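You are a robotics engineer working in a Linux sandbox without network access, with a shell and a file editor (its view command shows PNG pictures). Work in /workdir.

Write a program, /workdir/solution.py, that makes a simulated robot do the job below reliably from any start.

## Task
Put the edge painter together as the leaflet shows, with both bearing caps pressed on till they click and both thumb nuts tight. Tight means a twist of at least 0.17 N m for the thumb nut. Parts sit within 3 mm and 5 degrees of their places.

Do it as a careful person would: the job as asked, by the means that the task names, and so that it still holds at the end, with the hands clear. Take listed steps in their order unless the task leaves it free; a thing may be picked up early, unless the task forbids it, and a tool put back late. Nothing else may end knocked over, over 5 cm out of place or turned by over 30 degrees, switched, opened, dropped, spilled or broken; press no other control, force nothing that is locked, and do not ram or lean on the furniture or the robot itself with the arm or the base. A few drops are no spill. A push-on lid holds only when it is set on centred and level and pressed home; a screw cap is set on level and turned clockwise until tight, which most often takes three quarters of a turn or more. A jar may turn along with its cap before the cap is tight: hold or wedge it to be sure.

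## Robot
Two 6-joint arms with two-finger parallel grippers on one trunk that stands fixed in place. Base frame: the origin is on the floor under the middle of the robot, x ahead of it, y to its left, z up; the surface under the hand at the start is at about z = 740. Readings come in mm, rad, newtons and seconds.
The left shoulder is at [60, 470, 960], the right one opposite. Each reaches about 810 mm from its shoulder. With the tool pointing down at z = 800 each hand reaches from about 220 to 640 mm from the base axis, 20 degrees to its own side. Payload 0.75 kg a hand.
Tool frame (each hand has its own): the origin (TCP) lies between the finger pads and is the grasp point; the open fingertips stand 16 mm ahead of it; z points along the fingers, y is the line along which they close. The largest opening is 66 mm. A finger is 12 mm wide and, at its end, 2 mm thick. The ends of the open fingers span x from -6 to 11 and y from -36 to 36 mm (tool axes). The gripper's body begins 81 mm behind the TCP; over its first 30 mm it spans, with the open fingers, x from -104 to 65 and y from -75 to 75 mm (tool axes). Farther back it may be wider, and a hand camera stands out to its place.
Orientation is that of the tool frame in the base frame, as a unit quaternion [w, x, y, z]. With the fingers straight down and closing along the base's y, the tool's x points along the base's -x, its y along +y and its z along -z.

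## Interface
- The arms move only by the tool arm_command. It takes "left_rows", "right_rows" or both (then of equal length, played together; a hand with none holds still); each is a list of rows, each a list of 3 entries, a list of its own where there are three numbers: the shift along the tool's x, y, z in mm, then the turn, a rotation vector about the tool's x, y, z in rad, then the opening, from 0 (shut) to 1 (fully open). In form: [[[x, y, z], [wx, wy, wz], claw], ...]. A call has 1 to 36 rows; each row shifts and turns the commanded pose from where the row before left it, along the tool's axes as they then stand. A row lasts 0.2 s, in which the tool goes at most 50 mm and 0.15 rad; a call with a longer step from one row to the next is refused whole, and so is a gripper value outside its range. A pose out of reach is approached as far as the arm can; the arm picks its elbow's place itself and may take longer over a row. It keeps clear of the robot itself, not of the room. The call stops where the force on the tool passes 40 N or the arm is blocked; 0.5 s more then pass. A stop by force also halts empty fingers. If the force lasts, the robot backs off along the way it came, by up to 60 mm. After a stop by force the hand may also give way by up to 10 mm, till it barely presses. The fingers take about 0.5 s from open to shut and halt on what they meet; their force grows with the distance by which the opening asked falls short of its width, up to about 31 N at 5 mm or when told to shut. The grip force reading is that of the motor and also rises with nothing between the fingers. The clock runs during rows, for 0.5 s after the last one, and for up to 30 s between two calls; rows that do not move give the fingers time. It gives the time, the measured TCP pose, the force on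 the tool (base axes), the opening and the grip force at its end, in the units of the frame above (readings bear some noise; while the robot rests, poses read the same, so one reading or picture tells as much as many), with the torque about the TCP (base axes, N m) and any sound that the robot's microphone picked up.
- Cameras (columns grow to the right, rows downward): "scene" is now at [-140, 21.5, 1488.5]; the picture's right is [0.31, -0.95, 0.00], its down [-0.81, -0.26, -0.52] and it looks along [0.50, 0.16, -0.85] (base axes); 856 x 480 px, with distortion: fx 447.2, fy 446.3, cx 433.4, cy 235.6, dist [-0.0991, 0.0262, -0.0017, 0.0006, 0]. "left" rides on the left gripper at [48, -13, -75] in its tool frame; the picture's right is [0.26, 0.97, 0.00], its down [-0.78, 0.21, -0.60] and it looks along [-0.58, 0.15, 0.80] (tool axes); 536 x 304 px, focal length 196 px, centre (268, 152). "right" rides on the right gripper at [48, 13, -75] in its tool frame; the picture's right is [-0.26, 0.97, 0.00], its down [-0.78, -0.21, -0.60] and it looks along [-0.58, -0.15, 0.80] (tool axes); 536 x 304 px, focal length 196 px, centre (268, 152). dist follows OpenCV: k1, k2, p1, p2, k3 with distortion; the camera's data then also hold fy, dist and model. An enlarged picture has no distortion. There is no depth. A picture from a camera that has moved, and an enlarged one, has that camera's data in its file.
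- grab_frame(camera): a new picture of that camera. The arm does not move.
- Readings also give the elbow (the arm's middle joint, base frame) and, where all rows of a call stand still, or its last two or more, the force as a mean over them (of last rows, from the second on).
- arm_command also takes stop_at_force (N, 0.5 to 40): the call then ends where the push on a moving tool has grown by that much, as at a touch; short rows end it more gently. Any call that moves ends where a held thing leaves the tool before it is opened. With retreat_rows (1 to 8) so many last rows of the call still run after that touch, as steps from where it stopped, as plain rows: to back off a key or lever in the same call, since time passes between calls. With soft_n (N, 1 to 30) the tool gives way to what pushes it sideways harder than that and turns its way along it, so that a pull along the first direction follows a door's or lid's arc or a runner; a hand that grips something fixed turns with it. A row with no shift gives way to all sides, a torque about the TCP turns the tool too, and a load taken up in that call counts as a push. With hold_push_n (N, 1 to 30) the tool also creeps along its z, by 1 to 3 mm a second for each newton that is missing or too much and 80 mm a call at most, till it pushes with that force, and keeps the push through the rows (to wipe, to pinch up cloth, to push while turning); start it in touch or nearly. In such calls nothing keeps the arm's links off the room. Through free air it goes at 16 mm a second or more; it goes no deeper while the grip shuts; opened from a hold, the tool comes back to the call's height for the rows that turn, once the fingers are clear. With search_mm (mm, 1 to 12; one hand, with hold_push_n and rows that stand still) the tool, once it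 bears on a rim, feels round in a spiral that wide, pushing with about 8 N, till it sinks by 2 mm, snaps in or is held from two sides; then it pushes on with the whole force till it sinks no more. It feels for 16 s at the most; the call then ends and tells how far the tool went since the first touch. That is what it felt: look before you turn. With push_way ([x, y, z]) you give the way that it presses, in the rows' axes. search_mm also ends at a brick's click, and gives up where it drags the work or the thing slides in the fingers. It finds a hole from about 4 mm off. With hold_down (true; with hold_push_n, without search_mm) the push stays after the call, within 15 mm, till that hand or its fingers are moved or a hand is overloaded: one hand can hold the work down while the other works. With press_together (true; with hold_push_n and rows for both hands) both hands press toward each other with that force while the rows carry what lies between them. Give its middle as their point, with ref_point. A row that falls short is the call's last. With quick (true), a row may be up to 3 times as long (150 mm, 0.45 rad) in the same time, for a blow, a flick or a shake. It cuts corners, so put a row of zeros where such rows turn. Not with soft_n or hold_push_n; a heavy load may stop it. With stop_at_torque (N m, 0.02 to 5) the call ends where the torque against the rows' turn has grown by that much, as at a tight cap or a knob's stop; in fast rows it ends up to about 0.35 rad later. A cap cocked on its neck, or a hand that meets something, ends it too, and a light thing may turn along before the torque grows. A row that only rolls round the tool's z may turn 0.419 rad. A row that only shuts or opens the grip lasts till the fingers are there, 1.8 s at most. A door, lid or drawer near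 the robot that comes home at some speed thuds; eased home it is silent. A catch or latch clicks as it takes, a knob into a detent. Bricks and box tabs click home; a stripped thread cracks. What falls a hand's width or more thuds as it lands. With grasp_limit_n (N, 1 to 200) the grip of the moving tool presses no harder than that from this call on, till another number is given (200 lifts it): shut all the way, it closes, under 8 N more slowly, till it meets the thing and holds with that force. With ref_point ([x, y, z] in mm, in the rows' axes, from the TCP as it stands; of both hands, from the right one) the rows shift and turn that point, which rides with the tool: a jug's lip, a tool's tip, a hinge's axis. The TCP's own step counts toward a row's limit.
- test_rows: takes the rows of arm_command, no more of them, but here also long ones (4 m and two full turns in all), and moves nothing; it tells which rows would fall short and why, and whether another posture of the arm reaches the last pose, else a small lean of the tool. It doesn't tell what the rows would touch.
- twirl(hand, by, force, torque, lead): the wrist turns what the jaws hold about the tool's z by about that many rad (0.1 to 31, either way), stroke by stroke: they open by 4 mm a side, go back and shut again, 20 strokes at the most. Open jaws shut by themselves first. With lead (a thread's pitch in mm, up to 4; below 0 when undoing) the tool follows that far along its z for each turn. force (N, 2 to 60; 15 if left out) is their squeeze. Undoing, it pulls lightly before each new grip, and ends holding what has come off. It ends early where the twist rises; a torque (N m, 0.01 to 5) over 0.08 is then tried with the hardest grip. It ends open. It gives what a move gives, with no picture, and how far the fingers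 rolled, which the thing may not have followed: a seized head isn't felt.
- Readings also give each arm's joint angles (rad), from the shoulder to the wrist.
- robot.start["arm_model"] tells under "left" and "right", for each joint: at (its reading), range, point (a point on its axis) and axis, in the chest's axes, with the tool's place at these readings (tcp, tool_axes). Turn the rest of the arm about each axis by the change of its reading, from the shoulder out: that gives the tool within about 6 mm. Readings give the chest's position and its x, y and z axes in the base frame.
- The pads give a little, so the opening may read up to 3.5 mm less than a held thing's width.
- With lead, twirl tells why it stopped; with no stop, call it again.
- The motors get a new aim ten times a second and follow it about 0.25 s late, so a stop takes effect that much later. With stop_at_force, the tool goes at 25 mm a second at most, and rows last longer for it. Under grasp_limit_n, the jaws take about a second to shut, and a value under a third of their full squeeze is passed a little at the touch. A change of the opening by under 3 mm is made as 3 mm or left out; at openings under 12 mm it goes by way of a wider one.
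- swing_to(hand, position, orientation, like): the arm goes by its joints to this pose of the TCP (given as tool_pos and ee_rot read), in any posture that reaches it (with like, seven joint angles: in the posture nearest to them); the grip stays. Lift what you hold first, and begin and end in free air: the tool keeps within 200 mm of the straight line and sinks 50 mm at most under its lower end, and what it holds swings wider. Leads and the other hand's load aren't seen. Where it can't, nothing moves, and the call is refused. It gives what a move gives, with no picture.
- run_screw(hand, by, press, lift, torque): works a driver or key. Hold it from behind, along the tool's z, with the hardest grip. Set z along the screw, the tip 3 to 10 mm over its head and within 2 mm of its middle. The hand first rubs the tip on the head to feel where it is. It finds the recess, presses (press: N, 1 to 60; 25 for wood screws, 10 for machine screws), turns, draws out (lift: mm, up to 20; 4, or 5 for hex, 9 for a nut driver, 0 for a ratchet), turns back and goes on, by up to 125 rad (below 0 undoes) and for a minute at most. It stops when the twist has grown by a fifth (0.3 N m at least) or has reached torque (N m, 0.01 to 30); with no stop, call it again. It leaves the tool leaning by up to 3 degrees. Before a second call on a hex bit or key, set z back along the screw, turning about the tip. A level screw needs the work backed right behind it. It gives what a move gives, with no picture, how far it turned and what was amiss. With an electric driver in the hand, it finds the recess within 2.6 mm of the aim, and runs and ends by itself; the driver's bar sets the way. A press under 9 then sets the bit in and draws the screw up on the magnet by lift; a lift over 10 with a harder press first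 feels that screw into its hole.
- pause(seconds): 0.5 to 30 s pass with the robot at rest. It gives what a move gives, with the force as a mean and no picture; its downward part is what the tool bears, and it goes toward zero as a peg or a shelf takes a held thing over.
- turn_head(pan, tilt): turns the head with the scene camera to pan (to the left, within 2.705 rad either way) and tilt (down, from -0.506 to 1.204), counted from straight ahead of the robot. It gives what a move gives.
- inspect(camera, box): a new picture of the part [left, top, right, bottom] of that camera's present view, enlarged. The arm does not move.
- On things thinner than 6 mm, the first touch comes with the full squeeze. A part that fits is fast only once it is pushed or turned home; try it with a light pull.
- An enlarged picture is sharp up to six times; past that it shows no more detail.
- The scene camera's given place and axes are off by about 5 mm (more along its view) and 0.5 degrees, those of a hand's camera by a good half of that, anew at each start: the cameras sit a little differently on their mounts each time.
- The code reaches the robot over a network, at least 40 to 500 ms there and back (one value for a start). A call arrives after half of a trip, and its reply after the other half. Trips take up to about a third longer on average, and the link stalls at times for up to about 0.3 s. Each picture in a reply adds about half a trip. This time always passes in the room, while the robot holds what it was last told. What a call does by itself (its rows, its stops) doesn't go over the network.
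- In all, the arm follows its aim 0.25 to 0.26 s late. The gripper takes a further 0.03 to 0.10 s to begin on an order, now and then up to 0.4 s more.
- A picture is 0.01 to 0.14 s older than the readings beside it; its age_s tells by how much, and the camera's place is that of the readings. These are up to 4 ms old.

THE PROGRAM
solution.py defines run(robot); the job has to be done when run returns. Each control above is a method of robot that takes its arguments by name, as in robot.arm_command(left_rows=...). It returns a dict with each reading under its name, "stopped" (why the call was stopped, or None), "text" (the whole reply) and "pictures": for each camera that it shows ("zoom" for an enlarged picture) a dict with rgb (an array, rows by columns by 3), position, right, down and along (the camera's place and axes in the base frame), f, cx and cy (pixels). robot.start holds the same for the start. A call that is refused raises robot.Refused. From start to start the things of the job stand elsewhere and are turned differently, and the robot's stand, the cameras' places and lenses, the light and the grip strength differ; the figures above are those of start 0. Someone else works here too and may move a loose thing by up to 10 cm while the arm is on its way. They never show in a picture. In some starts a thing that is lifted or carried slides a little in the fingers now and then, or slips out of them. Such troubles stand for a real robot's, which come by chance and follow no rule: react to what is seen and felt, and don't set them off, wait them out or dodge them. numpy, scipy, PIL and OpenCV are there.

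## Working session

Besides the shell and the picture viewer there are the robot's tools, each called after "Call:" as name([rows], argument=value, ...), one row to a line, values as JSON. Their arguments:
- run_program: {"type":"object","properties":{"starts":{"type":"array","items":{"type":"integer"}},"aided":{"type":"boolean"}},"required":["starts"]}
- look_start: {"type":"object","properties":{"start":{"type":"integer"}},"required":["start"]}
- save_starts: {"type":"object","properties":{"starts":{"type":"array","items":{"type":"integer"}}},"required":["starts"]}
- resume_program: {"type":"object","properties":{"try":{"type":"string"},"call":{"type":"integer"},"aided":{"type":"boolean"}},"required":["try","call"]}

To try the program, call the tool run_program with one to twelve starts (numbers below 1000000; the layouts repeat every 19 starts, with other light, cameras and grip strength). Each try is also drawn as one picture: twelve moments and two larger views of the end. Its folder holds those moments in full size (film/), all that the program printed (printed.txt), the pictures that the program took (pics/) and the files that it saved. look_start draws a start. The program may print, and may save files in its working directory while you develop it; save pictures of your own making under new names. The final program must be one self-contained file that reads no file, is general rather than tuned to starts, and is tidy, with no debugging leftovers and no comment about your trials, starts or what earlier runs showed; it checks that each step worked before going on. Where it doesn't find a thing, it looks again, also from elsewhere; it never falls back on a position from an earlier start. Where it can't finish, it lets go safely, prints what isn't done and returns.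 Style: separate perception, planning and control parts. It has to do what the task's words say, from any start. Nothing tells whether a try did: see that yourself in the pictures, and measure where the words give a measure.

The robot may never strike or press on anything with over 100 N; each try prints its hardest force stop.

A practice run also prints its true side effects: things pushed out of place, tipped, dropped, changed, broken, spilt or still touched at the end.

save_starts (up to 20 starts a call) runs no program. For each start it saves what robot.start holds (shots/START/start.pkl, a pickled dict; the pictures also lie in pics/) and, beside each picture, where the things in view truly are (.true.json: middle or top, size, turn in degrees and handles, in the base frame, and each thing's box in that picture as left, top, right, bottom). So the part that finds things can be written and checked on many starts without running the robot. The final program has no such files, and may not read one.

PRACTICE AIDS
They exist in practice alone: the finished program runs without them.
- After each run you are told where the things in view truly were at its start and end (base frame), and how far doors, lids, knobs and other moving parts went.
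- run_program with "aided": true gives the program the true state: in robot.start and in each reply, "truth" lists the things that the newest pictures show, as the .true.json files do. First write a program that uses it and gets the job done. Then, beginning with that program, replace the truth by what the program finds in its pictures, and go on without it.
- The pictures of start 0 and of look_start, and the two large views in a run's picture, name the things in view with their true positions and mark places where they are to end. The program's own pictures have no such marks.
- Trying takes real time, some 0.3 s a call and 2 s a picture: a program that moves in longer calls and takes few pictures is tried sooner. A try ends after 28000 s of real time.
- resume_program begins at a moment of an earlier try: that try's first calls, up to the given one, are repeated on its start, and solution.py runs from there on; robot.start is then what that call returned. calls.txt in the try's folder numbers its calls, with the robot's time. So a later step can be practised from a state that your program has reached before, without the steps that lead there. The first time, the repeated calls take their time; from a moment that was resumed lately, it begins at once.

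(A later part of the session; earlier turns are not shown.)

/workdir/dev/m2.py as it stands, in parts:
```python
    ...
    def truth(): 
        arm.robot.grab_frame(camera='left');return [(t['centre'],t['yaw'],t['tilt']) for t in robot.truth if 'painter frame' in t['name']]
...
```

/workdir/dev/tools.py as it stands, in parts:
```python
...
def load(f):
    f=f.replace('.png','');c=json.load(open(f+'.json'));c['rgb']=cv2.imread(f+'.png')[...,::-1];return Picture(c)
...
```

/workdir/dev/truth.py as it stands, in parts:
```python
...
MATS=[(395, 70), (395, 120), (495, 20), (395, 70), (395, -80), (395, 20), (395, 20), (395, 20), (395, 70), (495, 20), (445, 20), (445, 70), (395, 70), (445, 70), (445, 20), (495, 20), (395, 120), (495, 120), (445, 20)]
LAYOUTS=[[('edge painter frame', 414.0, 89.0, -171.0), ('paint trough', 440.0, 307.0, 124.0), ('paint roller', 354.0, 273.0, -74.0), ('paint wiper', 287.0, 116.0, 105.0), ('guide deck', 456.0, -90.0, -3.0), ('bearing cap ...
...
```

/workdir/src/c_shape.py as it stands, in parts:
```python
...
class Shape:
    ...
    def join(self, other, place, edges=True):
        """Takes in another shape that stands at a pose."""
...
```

```bash
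cd /workdir && cat dev/harness.py dev/m3.py dev/m1.py dev/t14.py dev/t16.py dev/lg.py; cut -c1-400 dev/truth.py
```

```text
class Log:
    def __init__(s,robot): s.r=robot; s.log=[]; s.start=robot.start; s.n=0; s.Refused=robot.Refused; s.clock=0; s.truth=robot.start.get('truth')
    def __getattr__(s,n):
        def f(**k):
            r=getattr(s.r,n)(**k); s.n+=1; s.clock=r.get('clock',s.clock)
            if r.get('truth'): s.truth=r['truth']
            extra={a:b for a,b in r.items() if a not in s.start and not a.endswith('mean force') and a not in ('stopped','text','pictures','taken') and 'allow a turn' not in a and 'times;' not in a}
            if extra or r.get('stopped'): print(s.n,'EXTRA',n,r.get('stopped'),extra)
            s.log.append((s.n,n,k,{a:(b if a!='pictures' else {c:{x:y for x,y in p.items() if x!='rgb'} for c,p in b.items()}) for a,b in r.items()}))
            return r
        return f
LOG=None;LOOKS=[]
def fmt(a):
    if isinstance(a,np.ndarray) and a.shape==(6,): return '[%s | %s]'%(' '.join('%.1f'%x for x in a[:3]),' '.join('%.1f'%x for x in a[3:]/DEG))
    if isinstance(a,(float,np.floating)): return '%.2f'%a
    return str(a).replace('\n',' ; ')
def note(*a): print(LOG.n,' '.join(fmt(x) for x in a))
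def draw(pic,cam,bodies,scale=1.0):
    im=np.clip(255*(pic.rgb[...,::-1]/255)**0.7,0,255).astype('u1')
    if scale!=1: im=cv2.resize(im,None,fx=scale,fy=scale,interpolation=cv2.INTER_CUBIC)
    im=np.ascontiguousarray(im)
    t=Traces(pic,cam,bodies,4)
    if len(t.body):
        gap,tr=t.match(np.zeros(len(t.body)),0.9)
        for p,w in zip(t.pixels,tr):
            cv2.circle(im,tuple(int(v) for v in np.round(((p+0.5)*scale-0.5)*16)),12,(0,255,0) if w>0.4 else (0,0,255),-1,cv2.LINE_AA,4)
    return im
def hook():
    look,measure,mount=Sight.look,Sight.measure,Sight.find_mount
    def look2(s,arm,*a,**k):
        before=arm.calibration.state.copy();t0=time.time()
        ok=look(s,arm,*a,**k)
        if ok:
            pics,cam,bodies=s.last
            note('look',arm.hand,offset(arm.tool(),arm.calibration.tool(arm.q,before)),'sup %.2f n %d'%(cam.support,cam.count),' '.join('%d'%(100*b.support) if b.count>=20 else '-' for b in bodies),'%.1fs'%(time.time()-t0))
            cv2.imwrite('L%03d.jpg'%LOG.n,np.hstack([draw(p,cam,bodies) for p in pics]))
            LOOKS.append(dict(n=LOG.n,hand=arm.hand,q=arm.q.copy(),cam=cam.pose,cov=cam.covariance,mount=arm.mount,gap=arm.gap,hold=arm.hold if arm.held else None,held=arm.held.kind.name if arm.held else None,things=[(t.kind.name,t.pose,t.seat,t.loose) for t in s.world.things],mat=s.world.mat))
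        else: note('LOOK FAILED')
        return ok
    def measure2(s,arm,*a,**k):
        b=measure(s,arm,*a,**k);pics,cam,bodies=s.last
        c=Body(Shape(1).join(Gripper.shape(arm.gap),inv(arm.mount),False),cam.pose)
        cv2.imwrite('L%03d.jpg'%LOG.n,np.hstack([draw(p,c,bodies+[b]) for p in pics]))
        return b
    def mount2(s,arm):
        ok=mount(s,arm);note('mount',arm.hand,ok,offset(arm.mount,arm.given_mount),np.sqrt(np.diag(arm.mount_covariance)));return ok
    Sight.look,Sight.measure,Sight.find_mount=look2,measure2,mount2
def run(robot):
    global LOG
    LOG=Log(robot);hook()
    try: main(LOG)
    finally:
        pickle.dump(LOG.log,open('log.pkl','wb'));pickle.dump(LOOKS,open('looks.pkl','wb'))
def refresh(robot,th,w):
    robot.grab_frame(camera='scene')
    c=[t for t in robot.truth if NAMES.get(t['name']) is th.kind]
    t=min(c,key=lambda t:norm(np.array(t['centre'][:2])-th.pose[:2,3]));k=th.kind
    rest=k.rests[1] if k is CAP else shift(z=24) if k is ROLLER else k.rests[0]
    th.put(pose((*t['centre'][:2],740),rot(EZ*t['yaw']*DEG))@rest,spread((2,2,0.1),(0.1,0.1,2)))
def tr(robot): return [(t['name'][:5],t['centre'],t['yaw'],t.get('tilt')) for t in robot.truth if ('thumb' in t['name'] and t['centre'][2]>760) or 'painter frame' in t['name']]
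def roll(arm,angle,pace,rest=1,**o):
    n=int(abs(angle)/pace)+1
    rows=[[[0,0,0],[0,0,angle/n],arm.claw]]*n+[[[0,0,0],[0,0,0],arm.claw]]*rest
    for f in range(0,len(rows),36):
        arm._note(arm.robot.arm_command(**{arm.hand+'_rows':rows[f:f+36]},**o))
        if arm.reply['stopped']: return True
    arm.aim=arm.aim@turn(EZ,angle);return False
def screw(job,arm,seat):
    robot=job.robot;s=arm.linkage.side;h=arm.hand
    def rep(*a):
        T=inv(job.world.frame.pose@seat)@arm.tool()@shift(z=11.35)
        note(*a,'q5 %.3f'%arm.q[5],'pos',T[:3,3],'tilt',T[:2,2]/DEG,'F',arm.reply[h+'_contact_force'],'T',arm.reply[h+'_wrist_torque'],'gap',arm.gap)
    for k in range(10):
        rep('start',k)
        stopped=roll(arm,(arm.q[5]+s*2.7)*s,0.3 if k<5 else 0.06,stop_at_torque=0.15 if k<5 else 0.08)
        rep('rolled');robot.grab_frame(camera=h);note(tr(robot))
        if stopped:
            arm.jump(arm.q);rep('resync')
            if k>=5:
                for j in range(25):
                    roll(arm,0.04,0.05,2);rep('step');
                    if j%4==0: robot.grab_frame(camera=h);note(tr(robot))
                    if arm.q[5]*s<-2.9: break
                break
        arm.open_to(31);roll(arm,(arm.q[5]-s*2.7)*s,0.4);rep('back')
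        T=arm.tool();G=job.world.frame.pose@seat
        goal=pose(G[:3,3]+(0,0,11.35+max(0,6.3-0.86*k)),rot(EZ*heading(-T[:3,0]))@rot(EY*np.pi))
        arm.slide(goal,10,False) if abs(T[2,3]-goal[2,3])>2.5 else None
        note('line',arm.line_up(goal,8,1.0));arm.relax()
        arm.open_to(0)
    arm.open_to(31)
def main(robot):
    job=Job(robot);w=job.world;Job.screw=screw
    truth_world(layout_of(robot.start['truth']),w)
    for arm in job.arms: job.park(arm)
    for arm in job.arms[::-1]:
        job.calibrate(arm)
    for t in (w.deck,w.nuts[0]):
        try: job.install(t)
        except Trouble as e:
            note('TROUBLE',e)
            if 'not where' not in str(e): raise
            job.park(job.busy);refresh(robot,t,w);job.install(t)
    job.park(job.busy)
def refresh(robot,th,w):
    robot.grab_frame(camera='scene')
    c=[t for t in robot.truth if NAMES.get(t['name']) is th.kind]
    t=min(c,key=lambda t:norm(np.array(t['centre'][:2])-th.pose[:2,3]));k=th.kind
    rest=k.rests[1] if k is CAP else shift(z=24) if k is ROLLER else k.rests[0]
    th.put(pose((*t['centre'][:2],740),rot(EZ*t['yaw']*DEG))@rest,spread((2,2,0.1),(0.1,0.1,2)))
def main(robot):
    job=Job(robot);w=job.world
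    truth_world(layout_of(robot.start['truth']),w)
    for arm in job.arms: job.park(arm)
    for arm in job.arms[::-1]:
        job.calibrate(arm)
    for t in (w.trough,w.wiper,w.roller,*w.caps,w.deck,*w.nuts):
        try: job.install(t)
        except Trouble as e:
            note('TROUBLE',e)
            if 'not where' not in str(e): raise
            job.park(job.busy);refresh(robot,t,w);job.install(t)
    job.park(job.busy)
class FakeRobot:
    def __init__(s,i): s.start=pickle.load(open(f'shots/{i}/start.pkl','rb'))
def describe(m,th):
    t=th.pose@m.grip;g=m.goal@m.grip;q=m.arm.calibration.joints(t);q2=m.arm.calibration.joints(g)
    return '%s w%d lean %d>%d q2 %.2f>%.2f%s'%(m.arm.hand[0],m.width,np.degrees(np.arccos(-t[2,2])),np.degrees(np.arccos(min(1,-g[2,2]))),q[2],q2[2],'!' if m.final else '')
for i in range(19):
    t0=time.time()
    w=truth_world(i);r=FakeRobot(i)
    arms=[Arm(r,w,h) for h in ('left','right')];P=Planner(w,arms)
    miss=[t.kind.name for t in w.things if t.pose is None]
    sites,prices=P.sites();m=P.next_move(w.frame,sites,prices)
    if m is None: print(i,'no frame move',len(sites));continue
    print(i,miss,'mat',w.mat[:2,3],'frame',w.frame.pose[:2,3],describe(m,w.frame),m.goal[:2,3],round(np.degrees(heading(m.goal[:,0]))),'best price %.1f'%prices[0])
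    w.frame.pose=m.goal
    for th in [w.trough,w.wiper,w.roller,*w.caps,w.deck,*w.nuts]:
        if th.pose is None: continue
        out=[]
        for k in range(5):
            free=[s for s in SEATS[th.kind] if not any(o.seat is not None and o.kind is th.kind and norm((o.seat-s)[:3,3])<5 for o in w.things)]
            tw=[t@turn(th.kind.axle,a) for t in th.kind.twins for a in (np.arange(-6,7)*np.pi/24 if th.kind is ROLLER else np.arange(8)*np.pi/4)] if th.kind.axle is not None else th.kind.twins
            goals=[w.frame.pose@s@t for s in free for t in tw]
            m=P.next_move(th,goals,np.zeros(len(goals)),3.0)
            if m is None: out.append('NONE');break
            out.append(describe(m,th));th.pose=m.goal
            if m.final: th.seat=inv(w.frame.pose)@m.goal;break
        if len(out)>1 or out[0]=='NONE' or 'lean 0>0' not in out[0]: print('    ',th.kind.name,' | '.join(out))
    print('    time %.1f'%(time.time()-t0))
GUESS=[]
def note(*a): GUESS.append(a[1:])
for i in map(int,sys.argv[1:]):
    t0=time.time();d=pickle.load(open(f'data/one{i}.pkl','rb'));whole,zoom=Picture(d['full']),Picture(d['zoom']);zoom.drift=inv(whole.camera)@zoom.camera
    m=find_mat(whole)
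    cam=Body(None,whole.camera,spread((5,5,7),0.5,whole.camera));mat=Body(MAT,m,spread((12,12,0.1),(0.05,0.05,1.5)));plate=Body(PLATE,np.eye(4),shown=False)
    out=Body(MAT_OUTLINE,m,spread((12,12,0.1),(0.05,0.05,1.5)))
    fit([whole],cam,[out,plate],(4,2.5,1.5));mat.pose=out.pose
    fit([whole,zoom],cam,[mat,plate],(3,1.8,1.1))
    w=truth_world(i);fix=mat.pose@inv(w.mat)
    F=Finder(zoom,Body(None,cam.pose),mat.pose,[plate]);res=[]
    for k,n in ((FRAME,2),(FULL_CRADLE,4),(DECK,3),(TROUGH,3),(WIPER,2),(NUT,4),(NUT,4),(CAP,4),(CAP,4)):
        GUESS.clear();b=F.take(k,n)
        tr=[fix@t.pose for t in w.things if t.kind.name==k.name]
        wrong=max([g[-1] for g in GUESS if min(norm((apply(mat.pose,g[2])-t[:3,3])[:2]) for t in tr)>(25 if k in (TROUGH,WIPER,CAP) else 8)],default=0)
        if b is None: res.append('%s NONE(%.2f)'%(k.name[:5],max([g[-1] for g in GUESS],default=0)));continue
        t=min(tr,key=lambda t:norm(t[:3,3]-b.pose[:3,3]));e=min(norm(offset(b.pose@tw,t)[3:]) for tw in ([turn(EX,a*np.pi/2)@tw for a in range(4) for tw in k.twins] if k is CAP else k.twins))
        best=max(GUESS,key=lambda g:g[-1])
        res.append('%s%s %.1f/%.0f %.2f/%.2f'%(k.name[-2:],'*' if best[1] else '',norm(t[:3,3]-b.pose[:3,3]),0 if k is NUT else e/DEG,best[-1],wrong))
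    print(i,'%.2f'%mat.support,np.round(mat.pose[:2,3]-MATS[i]),'|'.join(res),'%.0fs'%(time.time()-t0),flush=True)
d=sorted(__import__('glob').glob('runs/'+sys.argv[1]+'*'))[-1];lo,hi=int(sys.argv[2]),int(sys.argv[3])
def q2R(q): return Rotation.from_quat([q[1],q[2],q[3],q[0]]).as_matrix()
cmd={};f=lambda v,s=1,p='%6.1f':''.join(p%x for x in np.asarray(v)*s)
for n,name,k,r in pickle.load(open(d+'/log.pkl','rb')):
    moved=[]
    if name=='swing_to': cmd[k['hand']]=pose(k['position'],q2R(k['orientation']));moved=[k['hand']]
    elif name=='arm_command':
        for h in ('left','right'):
            if h+'_rows' in k:
                for s,w,c in k[h+'_rows']: cmd[h]=cmd.get(h,np.eye(4))@pose(s,rot(w))
                moved.append(h)
    elif 'hand' in k: moved=[k['hand']]
    for h in moved:
        if lo<=n<=hi:
            L=Linkage(h);T=pose(r[h+'_tool_pos'],q2R(r[h+'_ee_rot']));q=L.joints(T);qc=L.joints(cmd[h])
            print(n,name[:5],'%5.1f'%r['clock'],f(T[:3,3]),'|e',f(T[:3,3]-cmd[h][:3,3],1,'%5.1f'),'|lag',f(q-qc,1000,'%4.0f'),'|F',f(r.get(h+'_mean force',r[h+'_contact_force']),1,'%5.1f'),'|T',f(r[h+'_wrist_torque'],1,'%6.2f'),'|g',r[h+'_finger_gap'],(r['stopped'] or '')[:60])
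import pickle,json,time,os,sys
np.set_printoptions(suppress=True,precision=2,linewidth=200)
NAMES={'edge painter frame':FRAME,'paint trough':TROUGH,'paint wiper':WIPER,'paint roller':ROLLER,'roller cradle':CRADLE,'guide deck':DECK,'bearing cap':CAP,'thumb nut':NUT}
MATS=[(395, 70), (395, 120), (495, 20), (395, 70), (395, -80), (395, 20), (395, 20), (395, 20), (395, 70), (495, 20), (445, 20), (445, 70), (395, 70), (445, 70), (445, 20), (495, 20), (395, 120), (495, 120), (445, 20)]
LAYOUTS=[[('edge painter frame', 414.0, 89.0, -171.0), ('paint trough', 440.0, 307.0, 124.0), ('paint roller', 354.0, 273.0, -74.0), ('paint wiper', 287.0, 116.0, 105.0), ('guide deck', 456.0, -90.0, -3.0), ('bearing cap', 444.0, -233.0, 29.0), ('bearing cap', 235.0, 118.0, -75.0), ('thumb nut', 507.0, -6.0, -14.0), ('thumb nut', 347.0, -186.0, -154.0)], [('edge painter frame', 400.0, 95.0, 173.0)
def layout_of(things):
    f=[t for t in things if t['name']=='edge painter frame'][0]
    return int(np.argmin([np.hypot(L[0][1]-f['centre'][0],L[0][2]-f['centre'][1])+abs((L[0][3]-f['yaw']+180)%360-180) for L in LAYOUTS]))
def truth_world(i,world=None):
    w=world or World();w.mat=shift(*MATS[i],740)
    for name,x,y,yaw in LAYOUTS[i]+[('roller cradle',*t[1:]) for t in LAYOUTS[i] if t[0]=='paint roller']:
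        k=NAMES[name];th=next((x for x in w.things if x.kind is k and x.pose is None),None)
        rest=shift(z=24) if k is ROLLER else k.rests[0]
        th.put(pose((x,y,740),rot(EZ*yaw*DEG))@rest,spread((2,2,0.1),(0.1,0.1,2)))
    return w
```

View /workdir/start0/pics/000_scene.png

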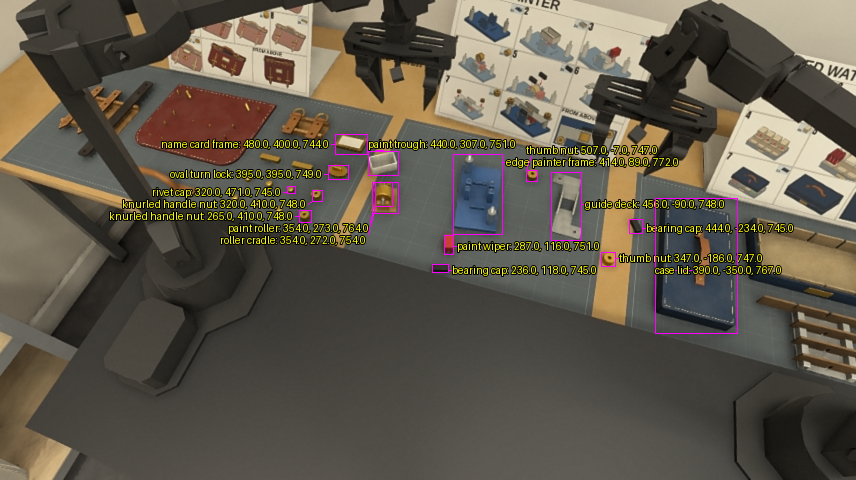

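```bash
cd /workdir && ls runs | tail -40; ls runs/019*; cat mj.py; python3 - <<'E'
import re
src=open('dev/truth.py').read()
L=eval(re.search(r'^LAYOUTS=(.*)$',src,re.M).group(1)); M=eval(re.search(r'^MATS=(.*)$',src,re.M).group(1))
for i,(l,m) in enumerate(zip(L,M)):
    print(i,m,' '.join('%s(%d,%d,%d)'%(n.split()[-1][:3],x,y,a) for n,x,y,a in l))
E
```

```text
002_start1
003_start1
004_start1
005_start1
006_start1
007_start1
008_start1
009_start19
009_start20
009_start21
009_start22
009_start23
009_start24
009_start25
009_start26
009_start27
009_start28
010_start29
010_start30
010_start31
010_start32
010_start33
010_start34
010_start35
010_start36
010_start37
011_start1
012_start1
013_start1
014_start1
015_start1
016_start1
017_start1
018_start1
019_start1
L011.jpg
L020.jpg
L023.jpg
L028.jpg
L039.jpg
L048.jpg
L051.jpg
L055.jpg
L059.jpg
L062.jpg
L070.jpg
L075.jpg
L083.jpg
L087.jpg
L090.jpg
L094.jpg
L098.jpg
L102.jpg
L112.jpg
L115.jpg
L118.jpg
L126.jpg
L130.jpg
L133.jpg
L141.jpg
L245.jpg
calls.txt
film
film.png
log.pkl
looks.pkl
pics
printed.txt
solution.py
import sys,glob,cv2,numpy as np
d=sys.argv[1]
if not d.startswith('runs'): d=sorted(glob.glob('runs/'+d+'*'))[-1]
ims=[]
for a in sys.argv[2:]:
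    z=a.endswith('z');f=a.endswith('f');n=int(a.rstrip('zfp'))
    if a.endswith('p'): im=cv2.imread(glob.glob(f'{d}/pics/{n:03d}_*.png')[0]);im=(255*(im/255.)**0.7).astype('u1')
    else: im=cv2.imread(f'{d}/L{n:03d}.jpg')
    parts=[im[:,536:]] if z else [im[:,:536]] if f else [im] if a.endswith('p') else [im[:,:536],im[:,536:]]
    for p in parts:
        p=np.ascontiguousarray(p);cv2.putText(p,a,(4,14),0,0.5,(0,255,255),1);ims.append(p)
cols=2 if len(ims)<=4 else 3
h=max(i.shape[0] for i in ims);w=max(i.shape[1] for i in ims);M=np.zeros((-(-len(ims)//cols)*h,cols*w,3),'u1')
for k,i in enumerate(ims): M[k//cols*h:k//cols*h+i.shape[0],k%cols*w:k%cols*w+i.shape[1]]=i
cv2.imwrite('v/a.png',M)
0 (395, 70) fra(414,89,-171) tro(440,307,124) rol(354,273,-74) wip(287,116,105) dec(456,-90,-3) cap(444,-233,29) cap(235,118,-75) nut(507,-6,-14) nut(347,-186,-154)
1 (395, 120) fra(400,95,173) tro(498,245,34) rol(402,231,-66) wip(227,136,-139) dec(427,-96,54) cap(495,179,-14) cap(413,336,-74) nut(296,241,-138) nut(246,-114,77)
2 (495, 20) fra(452,70,-166) tro(615,10,76) rol(481,184,-108) wip(388,-25,41) dec(538,-220,74) cap(648,116,-170) cap(495,-51,68) nut(428,-109,-104) nut(445,-182,-18)
3 (395, 70) fra(418,94,-165) tro(498,235,116) rol(284,235,-89) wip(269,-97,-131) dec(432,-176,70) cap(287,91,80) cap(342,-210,84) nut(456,-53,-125) nut(323,-73,-2)
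4 (395, -80) fra(360,-153,175) tro(458,-35,-133) rol(294,78,-66) wip(335,-252,-17) dec(514,-294,85) cap(224,-65,-116) cap(411,59,17) nut(526,-165,116) nut(485,61,37)
5 (395, 20) fra(420,11,-170) tro(315,189,-17) rol(445,188,-104) wip(540,154,135) dec(394,-147,-152) cap(247,142,-113) cap(548,-71,-169) nut(374,95,-84) nut(259,58,8)
6 (395, 20) fra(433,16,91) tro(544,237,-132) rol(407,181,-98) wip(514,166,123) dec(360,-209,105) cap(261,-119,-143) cap(546,-6,-11) nut(478,-128,90) nut(226,-43,121)
7 (395, 20) fra(379,19,56) tro(407,226,134) rol(295,156,-85) wip(489,166,-18) dec(440,-233,102) cap(527,-47,76) cap(490,-95,-155) nut(355,-293,134) nut(289,-124,-167)
8 (395, 70) fra(405,63,-91) tro(509,-13,-63) rol(288,198,-83) wip(294,82,-66) dec(454,-170,-60) cap(390,252,-116) cap(499,230,-40) nut(232,31,163) nut(236,-206,51)
9 (495, 20) fra(530,20,-90) tro(611,77,-88) rol(560,167,-61) wip(630,-89,17) dec(490,-169,96) cap(343,-108,18) cap(335,-200,106) nut(354,-1,53) nut(427,73,-30)
10 (445, 20) fra(515,9,16) tro(443,175,-28) rol(289,130,-98) wip(312,-109,130) dec(477,-131,-15) cap(331,55,-32) cap(282,-189,-32) nut(504,-243,131) nut(373,-34,-72)
11 (445, 70) fra(549,158,-81) tro(573,302,65) rol(432,162,-96) wip(559,25,176) dec(401,-48,4) cap(415,84,-115) cap(334,251,-141) nut(493,-177,-160) nut(333,-130,44)
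12 (395, 70) fra(399,100,-96) tro(512,227,41) rol(282,171,-95) wip(535,336,10) dec(450,-184,158) cap(485,7,76) cap(379,-13,14) nut(295,-127,117) nut(523,74,-128)
13 (445, 70) fra(518,57,-174) tro(354,-5,-143) rol(458,185,-111) wip(459,323,-102) dec(550,-88,-15) cap(525,-213,-82) cap(360,149,-124) nut(420,-64,-161) nut(382,-148,126)
14 (445, 20) fra(480,20,-90) tro(557,152,-86) rol(446,175,-87) wip(555,52,161) dec(481,-225,-100) cap(332,37,-55) cap(347,-150,-35) nut(376,35,68) nut(369,-62,-178)
15 (495, 20) fra(469,10,102) tro(613,170,-100) rol(404,163,-102) wip(328,80,110) dec(479,-154,6) cap(610,34,68) cap(481,230,-42) nut(366,-127,-1) nut(490,-251,25)
16 (395, 120) fra(423,136,-87) tro(316,179,-20) rol(282,273,-65) wip(474,360,124) dec(519,-78,-85) cap(343,-10,152) cap(400,-172,-21) nut(526,88,-46) nut(372,-81,-78)
17 (495, 120) fra(503,55,-79) tro(515,365,2) rol(559,236,-123) wip(449,178,149) dec(573,-121,3) cap(333,245,66) cap(344,-97,-39) nut(400,160,32) nut(464,-98,44)
18 (445, 20) fra(480,20,-90) tro(565,61,104) rol(371,94,-111) wip(278,-224,-5) dec(522,-214,80) cap(332,24,-175) cap(454,195,-85) nut(521,191,-135) nut(332,-133,69)
```

```bash
cd /workdir && grep -E "lined|entered|down|pressed|seated|EXTRA|release" runs/018_start1/printed.txt | cut -c1-170 | head -70; tail -45 runs/019_start1/printed.txt | cut -c1-200; python3 - <<'E'
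import pickle
s=pickle.load(open('shots/0/start.pkl','rb'))
print([ (j['range']) for j in s['arm_model']['left']['joints']] if 'joints' in s['arm_model']['left'] else s['arm_model']['left'])
print([k for k in s])
E
```

```text
77 lined up 0.35
79 entered [-1.0 -0.1 2.0 | 0.1 -0.1 0.1]
80 down [0.3 -0.5 0.3 | -0.0 -0.1 -0.1]
81 pressed [0.3 -0.5 0.5 | -0.0 -0.1 -0.1] [-2.2, 1.4, 0.1]
82 release [0.3 -0.5 0.7 | -0.0 -0.1 -0.1]
86 seated [0.7 -0.2 0.3 | 0.1 -0.7 0.2] 0.82 425
111 release [0.8 -0.4 -1.3 | -0.3 0.1 0.2]
116 put down [0.6 -1.0 -0.4 | 0.1 0.0 -1.2] True
140 lined up 0.18
142 entered [-0.5 0.6 -1.2 | 0.2 0.0 -0.1]
143 down [0.4 0.2 -0.5 | 0.1 -0.0 -0.1]
144 pressed [0.5 0.4 -0.2 | 0.3 0.1 -0.1] [-1.5, 2.6, 1.7]
145 release [0.3 0.6 0.1 | 0.4 0.2 -0.2]
149 seated [0.6 -1.1 -0.5 | -0.0 0.3 -0.6] 0.81 276
174 lined up 0.53
176 entered [-0.1 -0.4 3.4 | -1.0 -1.5 -0.1]
178 down [2.1 0.1 2.2 | -0.4 -0.5 -0.1]
179 pressed [2.4 0.2 2.3 | -0.2 -0.5 -0.1] [-1.7, -0.1, -0.4]
180 release [2.4 0.2 2.4 | -0.2 -0.5 -0.1]
184 seated [-1.2 -0.4 1.4 | 0.3 -9.0 -0.1] 0.76 261
208 release [0.8 -0.5 0.1 | 0.1 -0.2 -0.2]
213 put down [0.8 -1.0 -0.1 | -0.0 -0.0 -0.2] True
240 lined up 0.39
242 entered [-1.2 -0.7 0.9 | 0.1 0.2 0.3]
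243 down [0.1 1.0 1.4 | 0.5 -0.1 -0.1]
244 EXTRA arm_command None {'heard': 'snap'}
244 pressed [0.1 1.2 -1.6 | 0.6 0.1 -0.6] [0.1, 2.8, 17.0]
245 release [0.2 1.1 -1.5 | 0.4 0.2 -0.5]
249 seated [-0.3 0.4 -1.0 | -1.8 -0.5 -0.0] 0.84 276
268 release [1.0 -1.6 0.2 | -0.3 -0.2 -0.3]
272 put down [-0.1 -0.6 -0.0 | 0.1 -0.0 -0.7] True
297 release [0.6 0.3 -0.0 | 0.6 0.4 0.3]
301 put down [-1.0 1.0 -0.3 | -0.0 -0.0 1.6] True
326 lined up 0.16
328 entered [0.5 -0.1 3.7 | 0.6 -0.4 -0.1]
329 down [0.4 -0.6 2.5 | -0.2 -0.3 -0.1]
330 EXTRA arm_command None {'heard': 'snap'}
330 pressed [0.8 -0.9 -1.9 | -0.3 -0.5 -0.3] [7.0, -7.7, 12.8]
331 release [0.4 -0.5 -1.3 | -0.1 -0.4 -0.3]
335 seated [-0.5 1.1 -0.2 | -0.7 0.4 -0.4] 0.82 276
356 release [-0.2 1.5 -0.4 | 0.4 -0.1 -0.1]
361 put down [-1.7 1.9 -0.0 | -0.0 -0.0 -0.1] True
389 lined up 0.49
391 entered [-0.9 0.7 1.6 | -0.7 -0.8 0.1]
392 down [-0.8 0.1 0.6 | -0.4 -0.2 -0.1]
393 pressed [-0.8 -0.0 0.7 | -0.4 -0.3 -0.1] [1.8, -1.8, 3.5]
394 release [-0.7 -0.0 0.8 | -0.4 -0.3 -0.1]
398 seated [4.3 0.4 0.7 | -0.2 -0.4 -0.5] 0.84 528
423 lined up 0.49
425 entered [0.2 -0.4 2.7 | -0.0 -0.1 0.3]
426 down [2.2 -0.9 6.2 | -0.3 -0.4 0.4]
427 pressed [2.1 -0.7 6.5 | -0.2 -0.4 0.4] [-0.3, -0.3, -1.3]
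431 EXTRA twirl None {'fingers rolled': 12.915, 'strokes': 5}
432 EXTRA twirl the grip shut on nothing {'fingers rolled': 4.189, 'strokes': 4}
433 release [-10.3 -8.0 0.7 | 8.8 -1.4 -106.0]
437 seated [-0.4 2.3 6.6 | -3.0 -0.9 -1.9] 0.78 331
461 release [2.1 -0.1 -0.3 | 0.0 0.4 0.6]
465 put down [0.5 -0.5 0.0 | 0.1 0.0 -1.5] True
487 lined up 0.24
489 entered [0.7 -0.4 2.1 | 0.5 -0.5 0.1]
490 down [0.6 -0.6 6.3 | -0.4 -0.5 -0.2]
491 pressed [0.4 -0.5 6.6 | -0.4 -0.5 -0.2] [-1.9, 1.9, 4.2]
495 EXTRA twirl None {'fingers rolled': 13.265, 'strokes': 5}
496 EXTRA twirl the twist at the wrist rose to the torque asked for {'fingers rolled': 0.0, 'strokes': 2}
497 release [-4.8 -8.1 -17.4 | 2.0 -11.6 -153.4]
501 seated [0.2 -1.0 1.1 | 0.9 -4.9 0.1] 0.39 328
502 EXTRA arm_command stopped in row 4 (left hand): the arm was blocked; the commanded pose is now the measured one {'stops so far': 1, 'stopped in row 4 (left hand)': 't
503 EXTRA swing_to None {'stops so far': 1}
195 start 7 q5 2.698 pos [-0.42  2.03  3.29] tilt [ 0.27 -0.01] F [0.8, -1.7, 0.1] T [0.01, 0.2, 0.0] gap 20.40
198 rolled q5 -2.690 pos [ 0.19 -1.15  2.57] tilt [ 0.17 -0.13] F [-2.3, 2.3, -2.3] T [-0.2, 0.0, 0.07] gap 20.10
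199 [('edge ', [398.0, 96.0, 772.0], 171.0, 0), ('thumb', [332.0, 78.0, 800.0], -148.0, 0)]
201 back q5 2.689 pos [-1.52  0.06  3.6 ] tilt [-0.03 -0.18] F [1.8, -1.1, -0.1] T [0.03, 0.0, 0.05] gap 31.30
203 line 0.78
205 start 8 q5 2.681 pos [0.28 1.19 1.22] tilt [0.52 0.05] F [-1.7, 1.1, -0.6] T [-0.09, -0.14, 0.01] gap 20.10
206 EXTRA arm_command stopped in row 28 (left hand): the torque grew by the amount asked; the commanded pose is now the measured one {'stopped in row 28 (left hand)': 'the torque grew by the amount as
206 rolled q5 1.067 pos [1.26 4.1  0.73] tilt [ 0.47 -0.38] F [-1.2, 0.3, 0.0] T [-0.19, 0.08, -0.05] gap 20.40
207 [('edge ', [399.0, 94.0, 772.0], 173.0, 0), ('thumb', [334.0, 75.0, 800.0], 120.0, 0)]
208 resync q5 1.067 pos [1.29 4.12 0.72] tilt [ 0.54 -0.29] F [-1.3, 1.7, 0.3] T [-0.16, -0.11, -0.01] gap 20.40
209 step q5 1.044 pos [1.35 4.04 0.73] tilt [ 0.5  -0.37] F [-2.8, 3.2, 0.3] T [-0.06, 0.03, 0.11] gap 20.40
210 [('edge ', [399.0, 94.0, 772.0], 173.0, 0), ('thumb', [334.0, 75.0, 800.0], 119.0, 0)]
211 step q5 0.998 pos [1.42 4.   0.72] tilt [ 0.4  -0.35] F [-2.8, 4.0, 0.4] T [-0.04, -0.02, 0.1] gap 20.40
212 step q5 0.960 pos [1.53 3.9  0.74] tilt [ 0.53 -0.4 ] F [-2.6, 3.1, 0.3] T [-0.16, -0.01, 0.12] gap 20.40
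213 step q5 0.924 pos [1.69 3.92 0.74] tilt [ 0.58 -0.38] F [-3.3, 3.6, -1.1] T [-0.24, -0.03, 0.11] gap 20.40
214 step q5 0.885 pos [1.76 3.85 0.75] tilt [ 0.55 -0.43] F [-3.4, 4.2, -0.6] T [-0.27, -0.02, 0.11] gap 20.40
215 [('edge ', [399.0, 94.0, 772.0], 173.0, 0), ('thumb', [334.0, 75.0, 800.0], 110.0, 0)]
216 step q5 0.840 pos [1.88 3.65 0.66] tilt [ 0.61 -0.41] F [0.2, 1.4, 3.4] T [0.11, 0.0, 0.13] gap 20.40
217 step q5 0.800 pos [1.97 3.44 0.67] tilt [ 0.58 -0.46] F [-1.3, 0.7, 3.1] T [0.18, 0.03, 0.15] gap 20.40
218 step q5 0.766 pos [2.13 3.46 0.67] tilt [ 0.62 -0.44] F [-2.5, 3.8, -0.2] T [-0.22, 0.0, 0.15] gap 20.40
219 step q5 0.721 pos [2.23 3.43 0.65] tilt [ 0.59 -0.32] F [-1.1, 0.5, 2.7] T [0.12, -0.03, 0.18] gap 20.40
220 [('edge ', [399.0, 94.0, 772.0], 173.0, 0), ('thumb', [334.0, 75.0, 800.0], 101.0, 0)]
221 step q5 0.682 pos [2.7  3.55 0.66] tilt [ 0.56 -0.38] F [-2.1, 3.1, 0.8] T [-0.24, 0.01, 0.11] gap 20.10
222 step q5 0.642 pos [2.87 3.68 0.68] tilt [ 0.77 -0.36] F [-3.0, 4.9, 2.9] T [-0.01, 0.0, 0.2] gap 20.10
223 step q5 0.605 pos [3.03 3.74 0.56] tilt [ 0.74 -0.25] F [-3.5, 5.1, 7.1] T [0.09, 0.11, 0.15] gap 20.10
224 step q5 0.558 pos [3.36 3.63 0.57] tilt [ 0.8  -0.22] F [-3.8, 5.4, 2.6] T [-0.01, -0.02, 0.19] gap 19.70
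225 [('edge ', [399.0, 94.0, 772.0], 173.0, 0), ('thumb', [334.0, 74.0, 800.0], 100.0, 0)]
226 step q5 0.524 pos [3.57 3.58 0.47] tilt [ 0.76 -0.27] F [-3.4, 3.8, 6.4] T [0.05, 0.11, 0.2] gap 19.70
227 step q5 0.491 pos [3.81 3.53 0.48] tilt [ 0.8  -0.25] F [-2.6, 3.9, 4.8] T [0.03, 0.19, 0.28] gap 19.70
228 step q5 0.450 pos [3.98 3.27 0.19] tilt [ 0.76 -0.29] F [-3.2, 4.1, 6.4] T [0.05, 0.15, 0.29] gap 19.70
229 step q5 0.412 pos [4.05 3.2  0.2 ] tilt [ 0.72 -0.33] F [-4.4, 6.5, 2.1] T [0.08, 0.08, 0.28] gap 19.70
230 [('edge ', [399.0, 94.0, 772.0], 173.0, 0), ('thumb', [334.0, 74.0, 800.0], 98.0, 0)]
231 step q5 0.372 pos [4.13 3.27 0.2 ] tilt [ 0.77 -0.31] F [-3.6, 5.6, 2.0] T [0.07, 0.08, 0.31] gap 19.70
232 step q5 0.321 pos [4.03 3.46 0.2 ] tilt [ 0.74 -0.34] F [-3.4, 5.8, 1.8] T [0.02, 0.16, 0.11] gap 19.40
233 step q5 0.279 pos [4.33 3.49 0.2 ] tilt [ 0.79 -0.31] F [-5.1, 5.6, 0.2] T [0.11, -0.05, 0.2] gap 19.40
234 step q5 0.237 pos [4.02 3.59 0.2 ] tilt [ 0.75 -0.34] F [-4.5, 5.2, 2.2] T [0.14, 0.07, 0.13] gap 19.00
235 [('edge ', [399.0, 93.0, 772.0], 174.0, 0), ('thumb', [334.0, 72.0, 800.0], 97.0, 0)]
236 step q5 0.203 pos [4.17 3.46 0.21] tilt [ 0.69 -0.37] F [-5.4, 6.1, 2.1] T [0.14, -0.05, 0.19] gap 18.70
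237 step q5 0.152 pos [4.02 3.43 0.21] tilt [ 0.65 -0.39] F [-3.3, 3.0, 3.5] T [0.13, 0.08, 0.02] gap 18.40
238 step q5 0.113 pos [4.26 3.39 0.21] tilt [ 0.7  -0.36] F [-3.5, 5.4, 0.8] T [0.02, -0.05, 0.08] gap 18.00
239 step q5 0.069 pos [4.39 3.22 0.2 ] tilt [ 0.71 -0.23] F [-4.0, 5.1, -0.5] T [0.07, -0.03, 0.04] gap 17.30
240 [('edge ', [399.0, 92.0, 772.0], 174.0, 0), ('thumb', [334.0, 70.0, 800.0], 98.0, 0)]
241 release [-3.0 -0.0 1.3 | -6.5 2.1 136.2]
245 look left [-0.2 -0.1 -0.4 | -0.0 -0.0 -0.0] sup 0.77 n 2291 77 75 77 - 77 71 83 - 79 0.7s
245 seated [0.5 0.0 0.9 | 1.1 1.0 1.2] 0.79 274
{'at': [0.70162, 0.10647, 0.0, 1.53921, -0.00122, 1.50936, 0.69988], 'range': [[-3.05433, 3.05433], [-1.81514, 1.22173], [0.0, 0.0], [0.03491, 3.10669], [-3.05433, 3.05433], [-1.8326, 2.19911], [-3.05433, 3.05433]], 'point': [[60.0, 470.0, -48.0], [60.0, 470.0, 0.0], [60.0, 470.0, 0.0], [129.6, 411.2, 292.0], [281.9, 282.5, 277.0], [358.1, 218.1, 269.6], [357.1, 219.1, 164.8]], 'axis': [[0.0, 0.0, -1.0], [0.6455, 0.7638, 0.0], [0.0, 0.0, 0.0], [0.6455, 0.7638, 0.0], [-0.7616, 0.6437, 0.0747], [0.6456, 0.7637, 0.0013], [0.0094, -0.0096, 0.9999]], 'slides': [False, False, False, False, False, False, False], 'tcp': [356.3, 220.0, 69.8], 'tool_axes': [[-1.0, 0.001, 0.0086], [0.0011, 1.0, 0.0096], [-0.0086, 0.0096, -0.9999]]}
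['stopped', 'text', 'clock', 'left_tool_pos', 'left_ee_rot', 'left_contact_force', 'left_wrist_torque', 'left_finger_gap', 'left_finger_force', 'left_joint angles', 'left_elbow', 'right_tool_pos', 'right_ee_rot', 'right_contact_force', 'right_wrist_torque', 'right_finger_gap', 'right_finger_force', 'right_joint angles', 'right_elbow', 'chest position', 'chest axes', 'head pan, tilt', 'pictures', 'arm_model']
```

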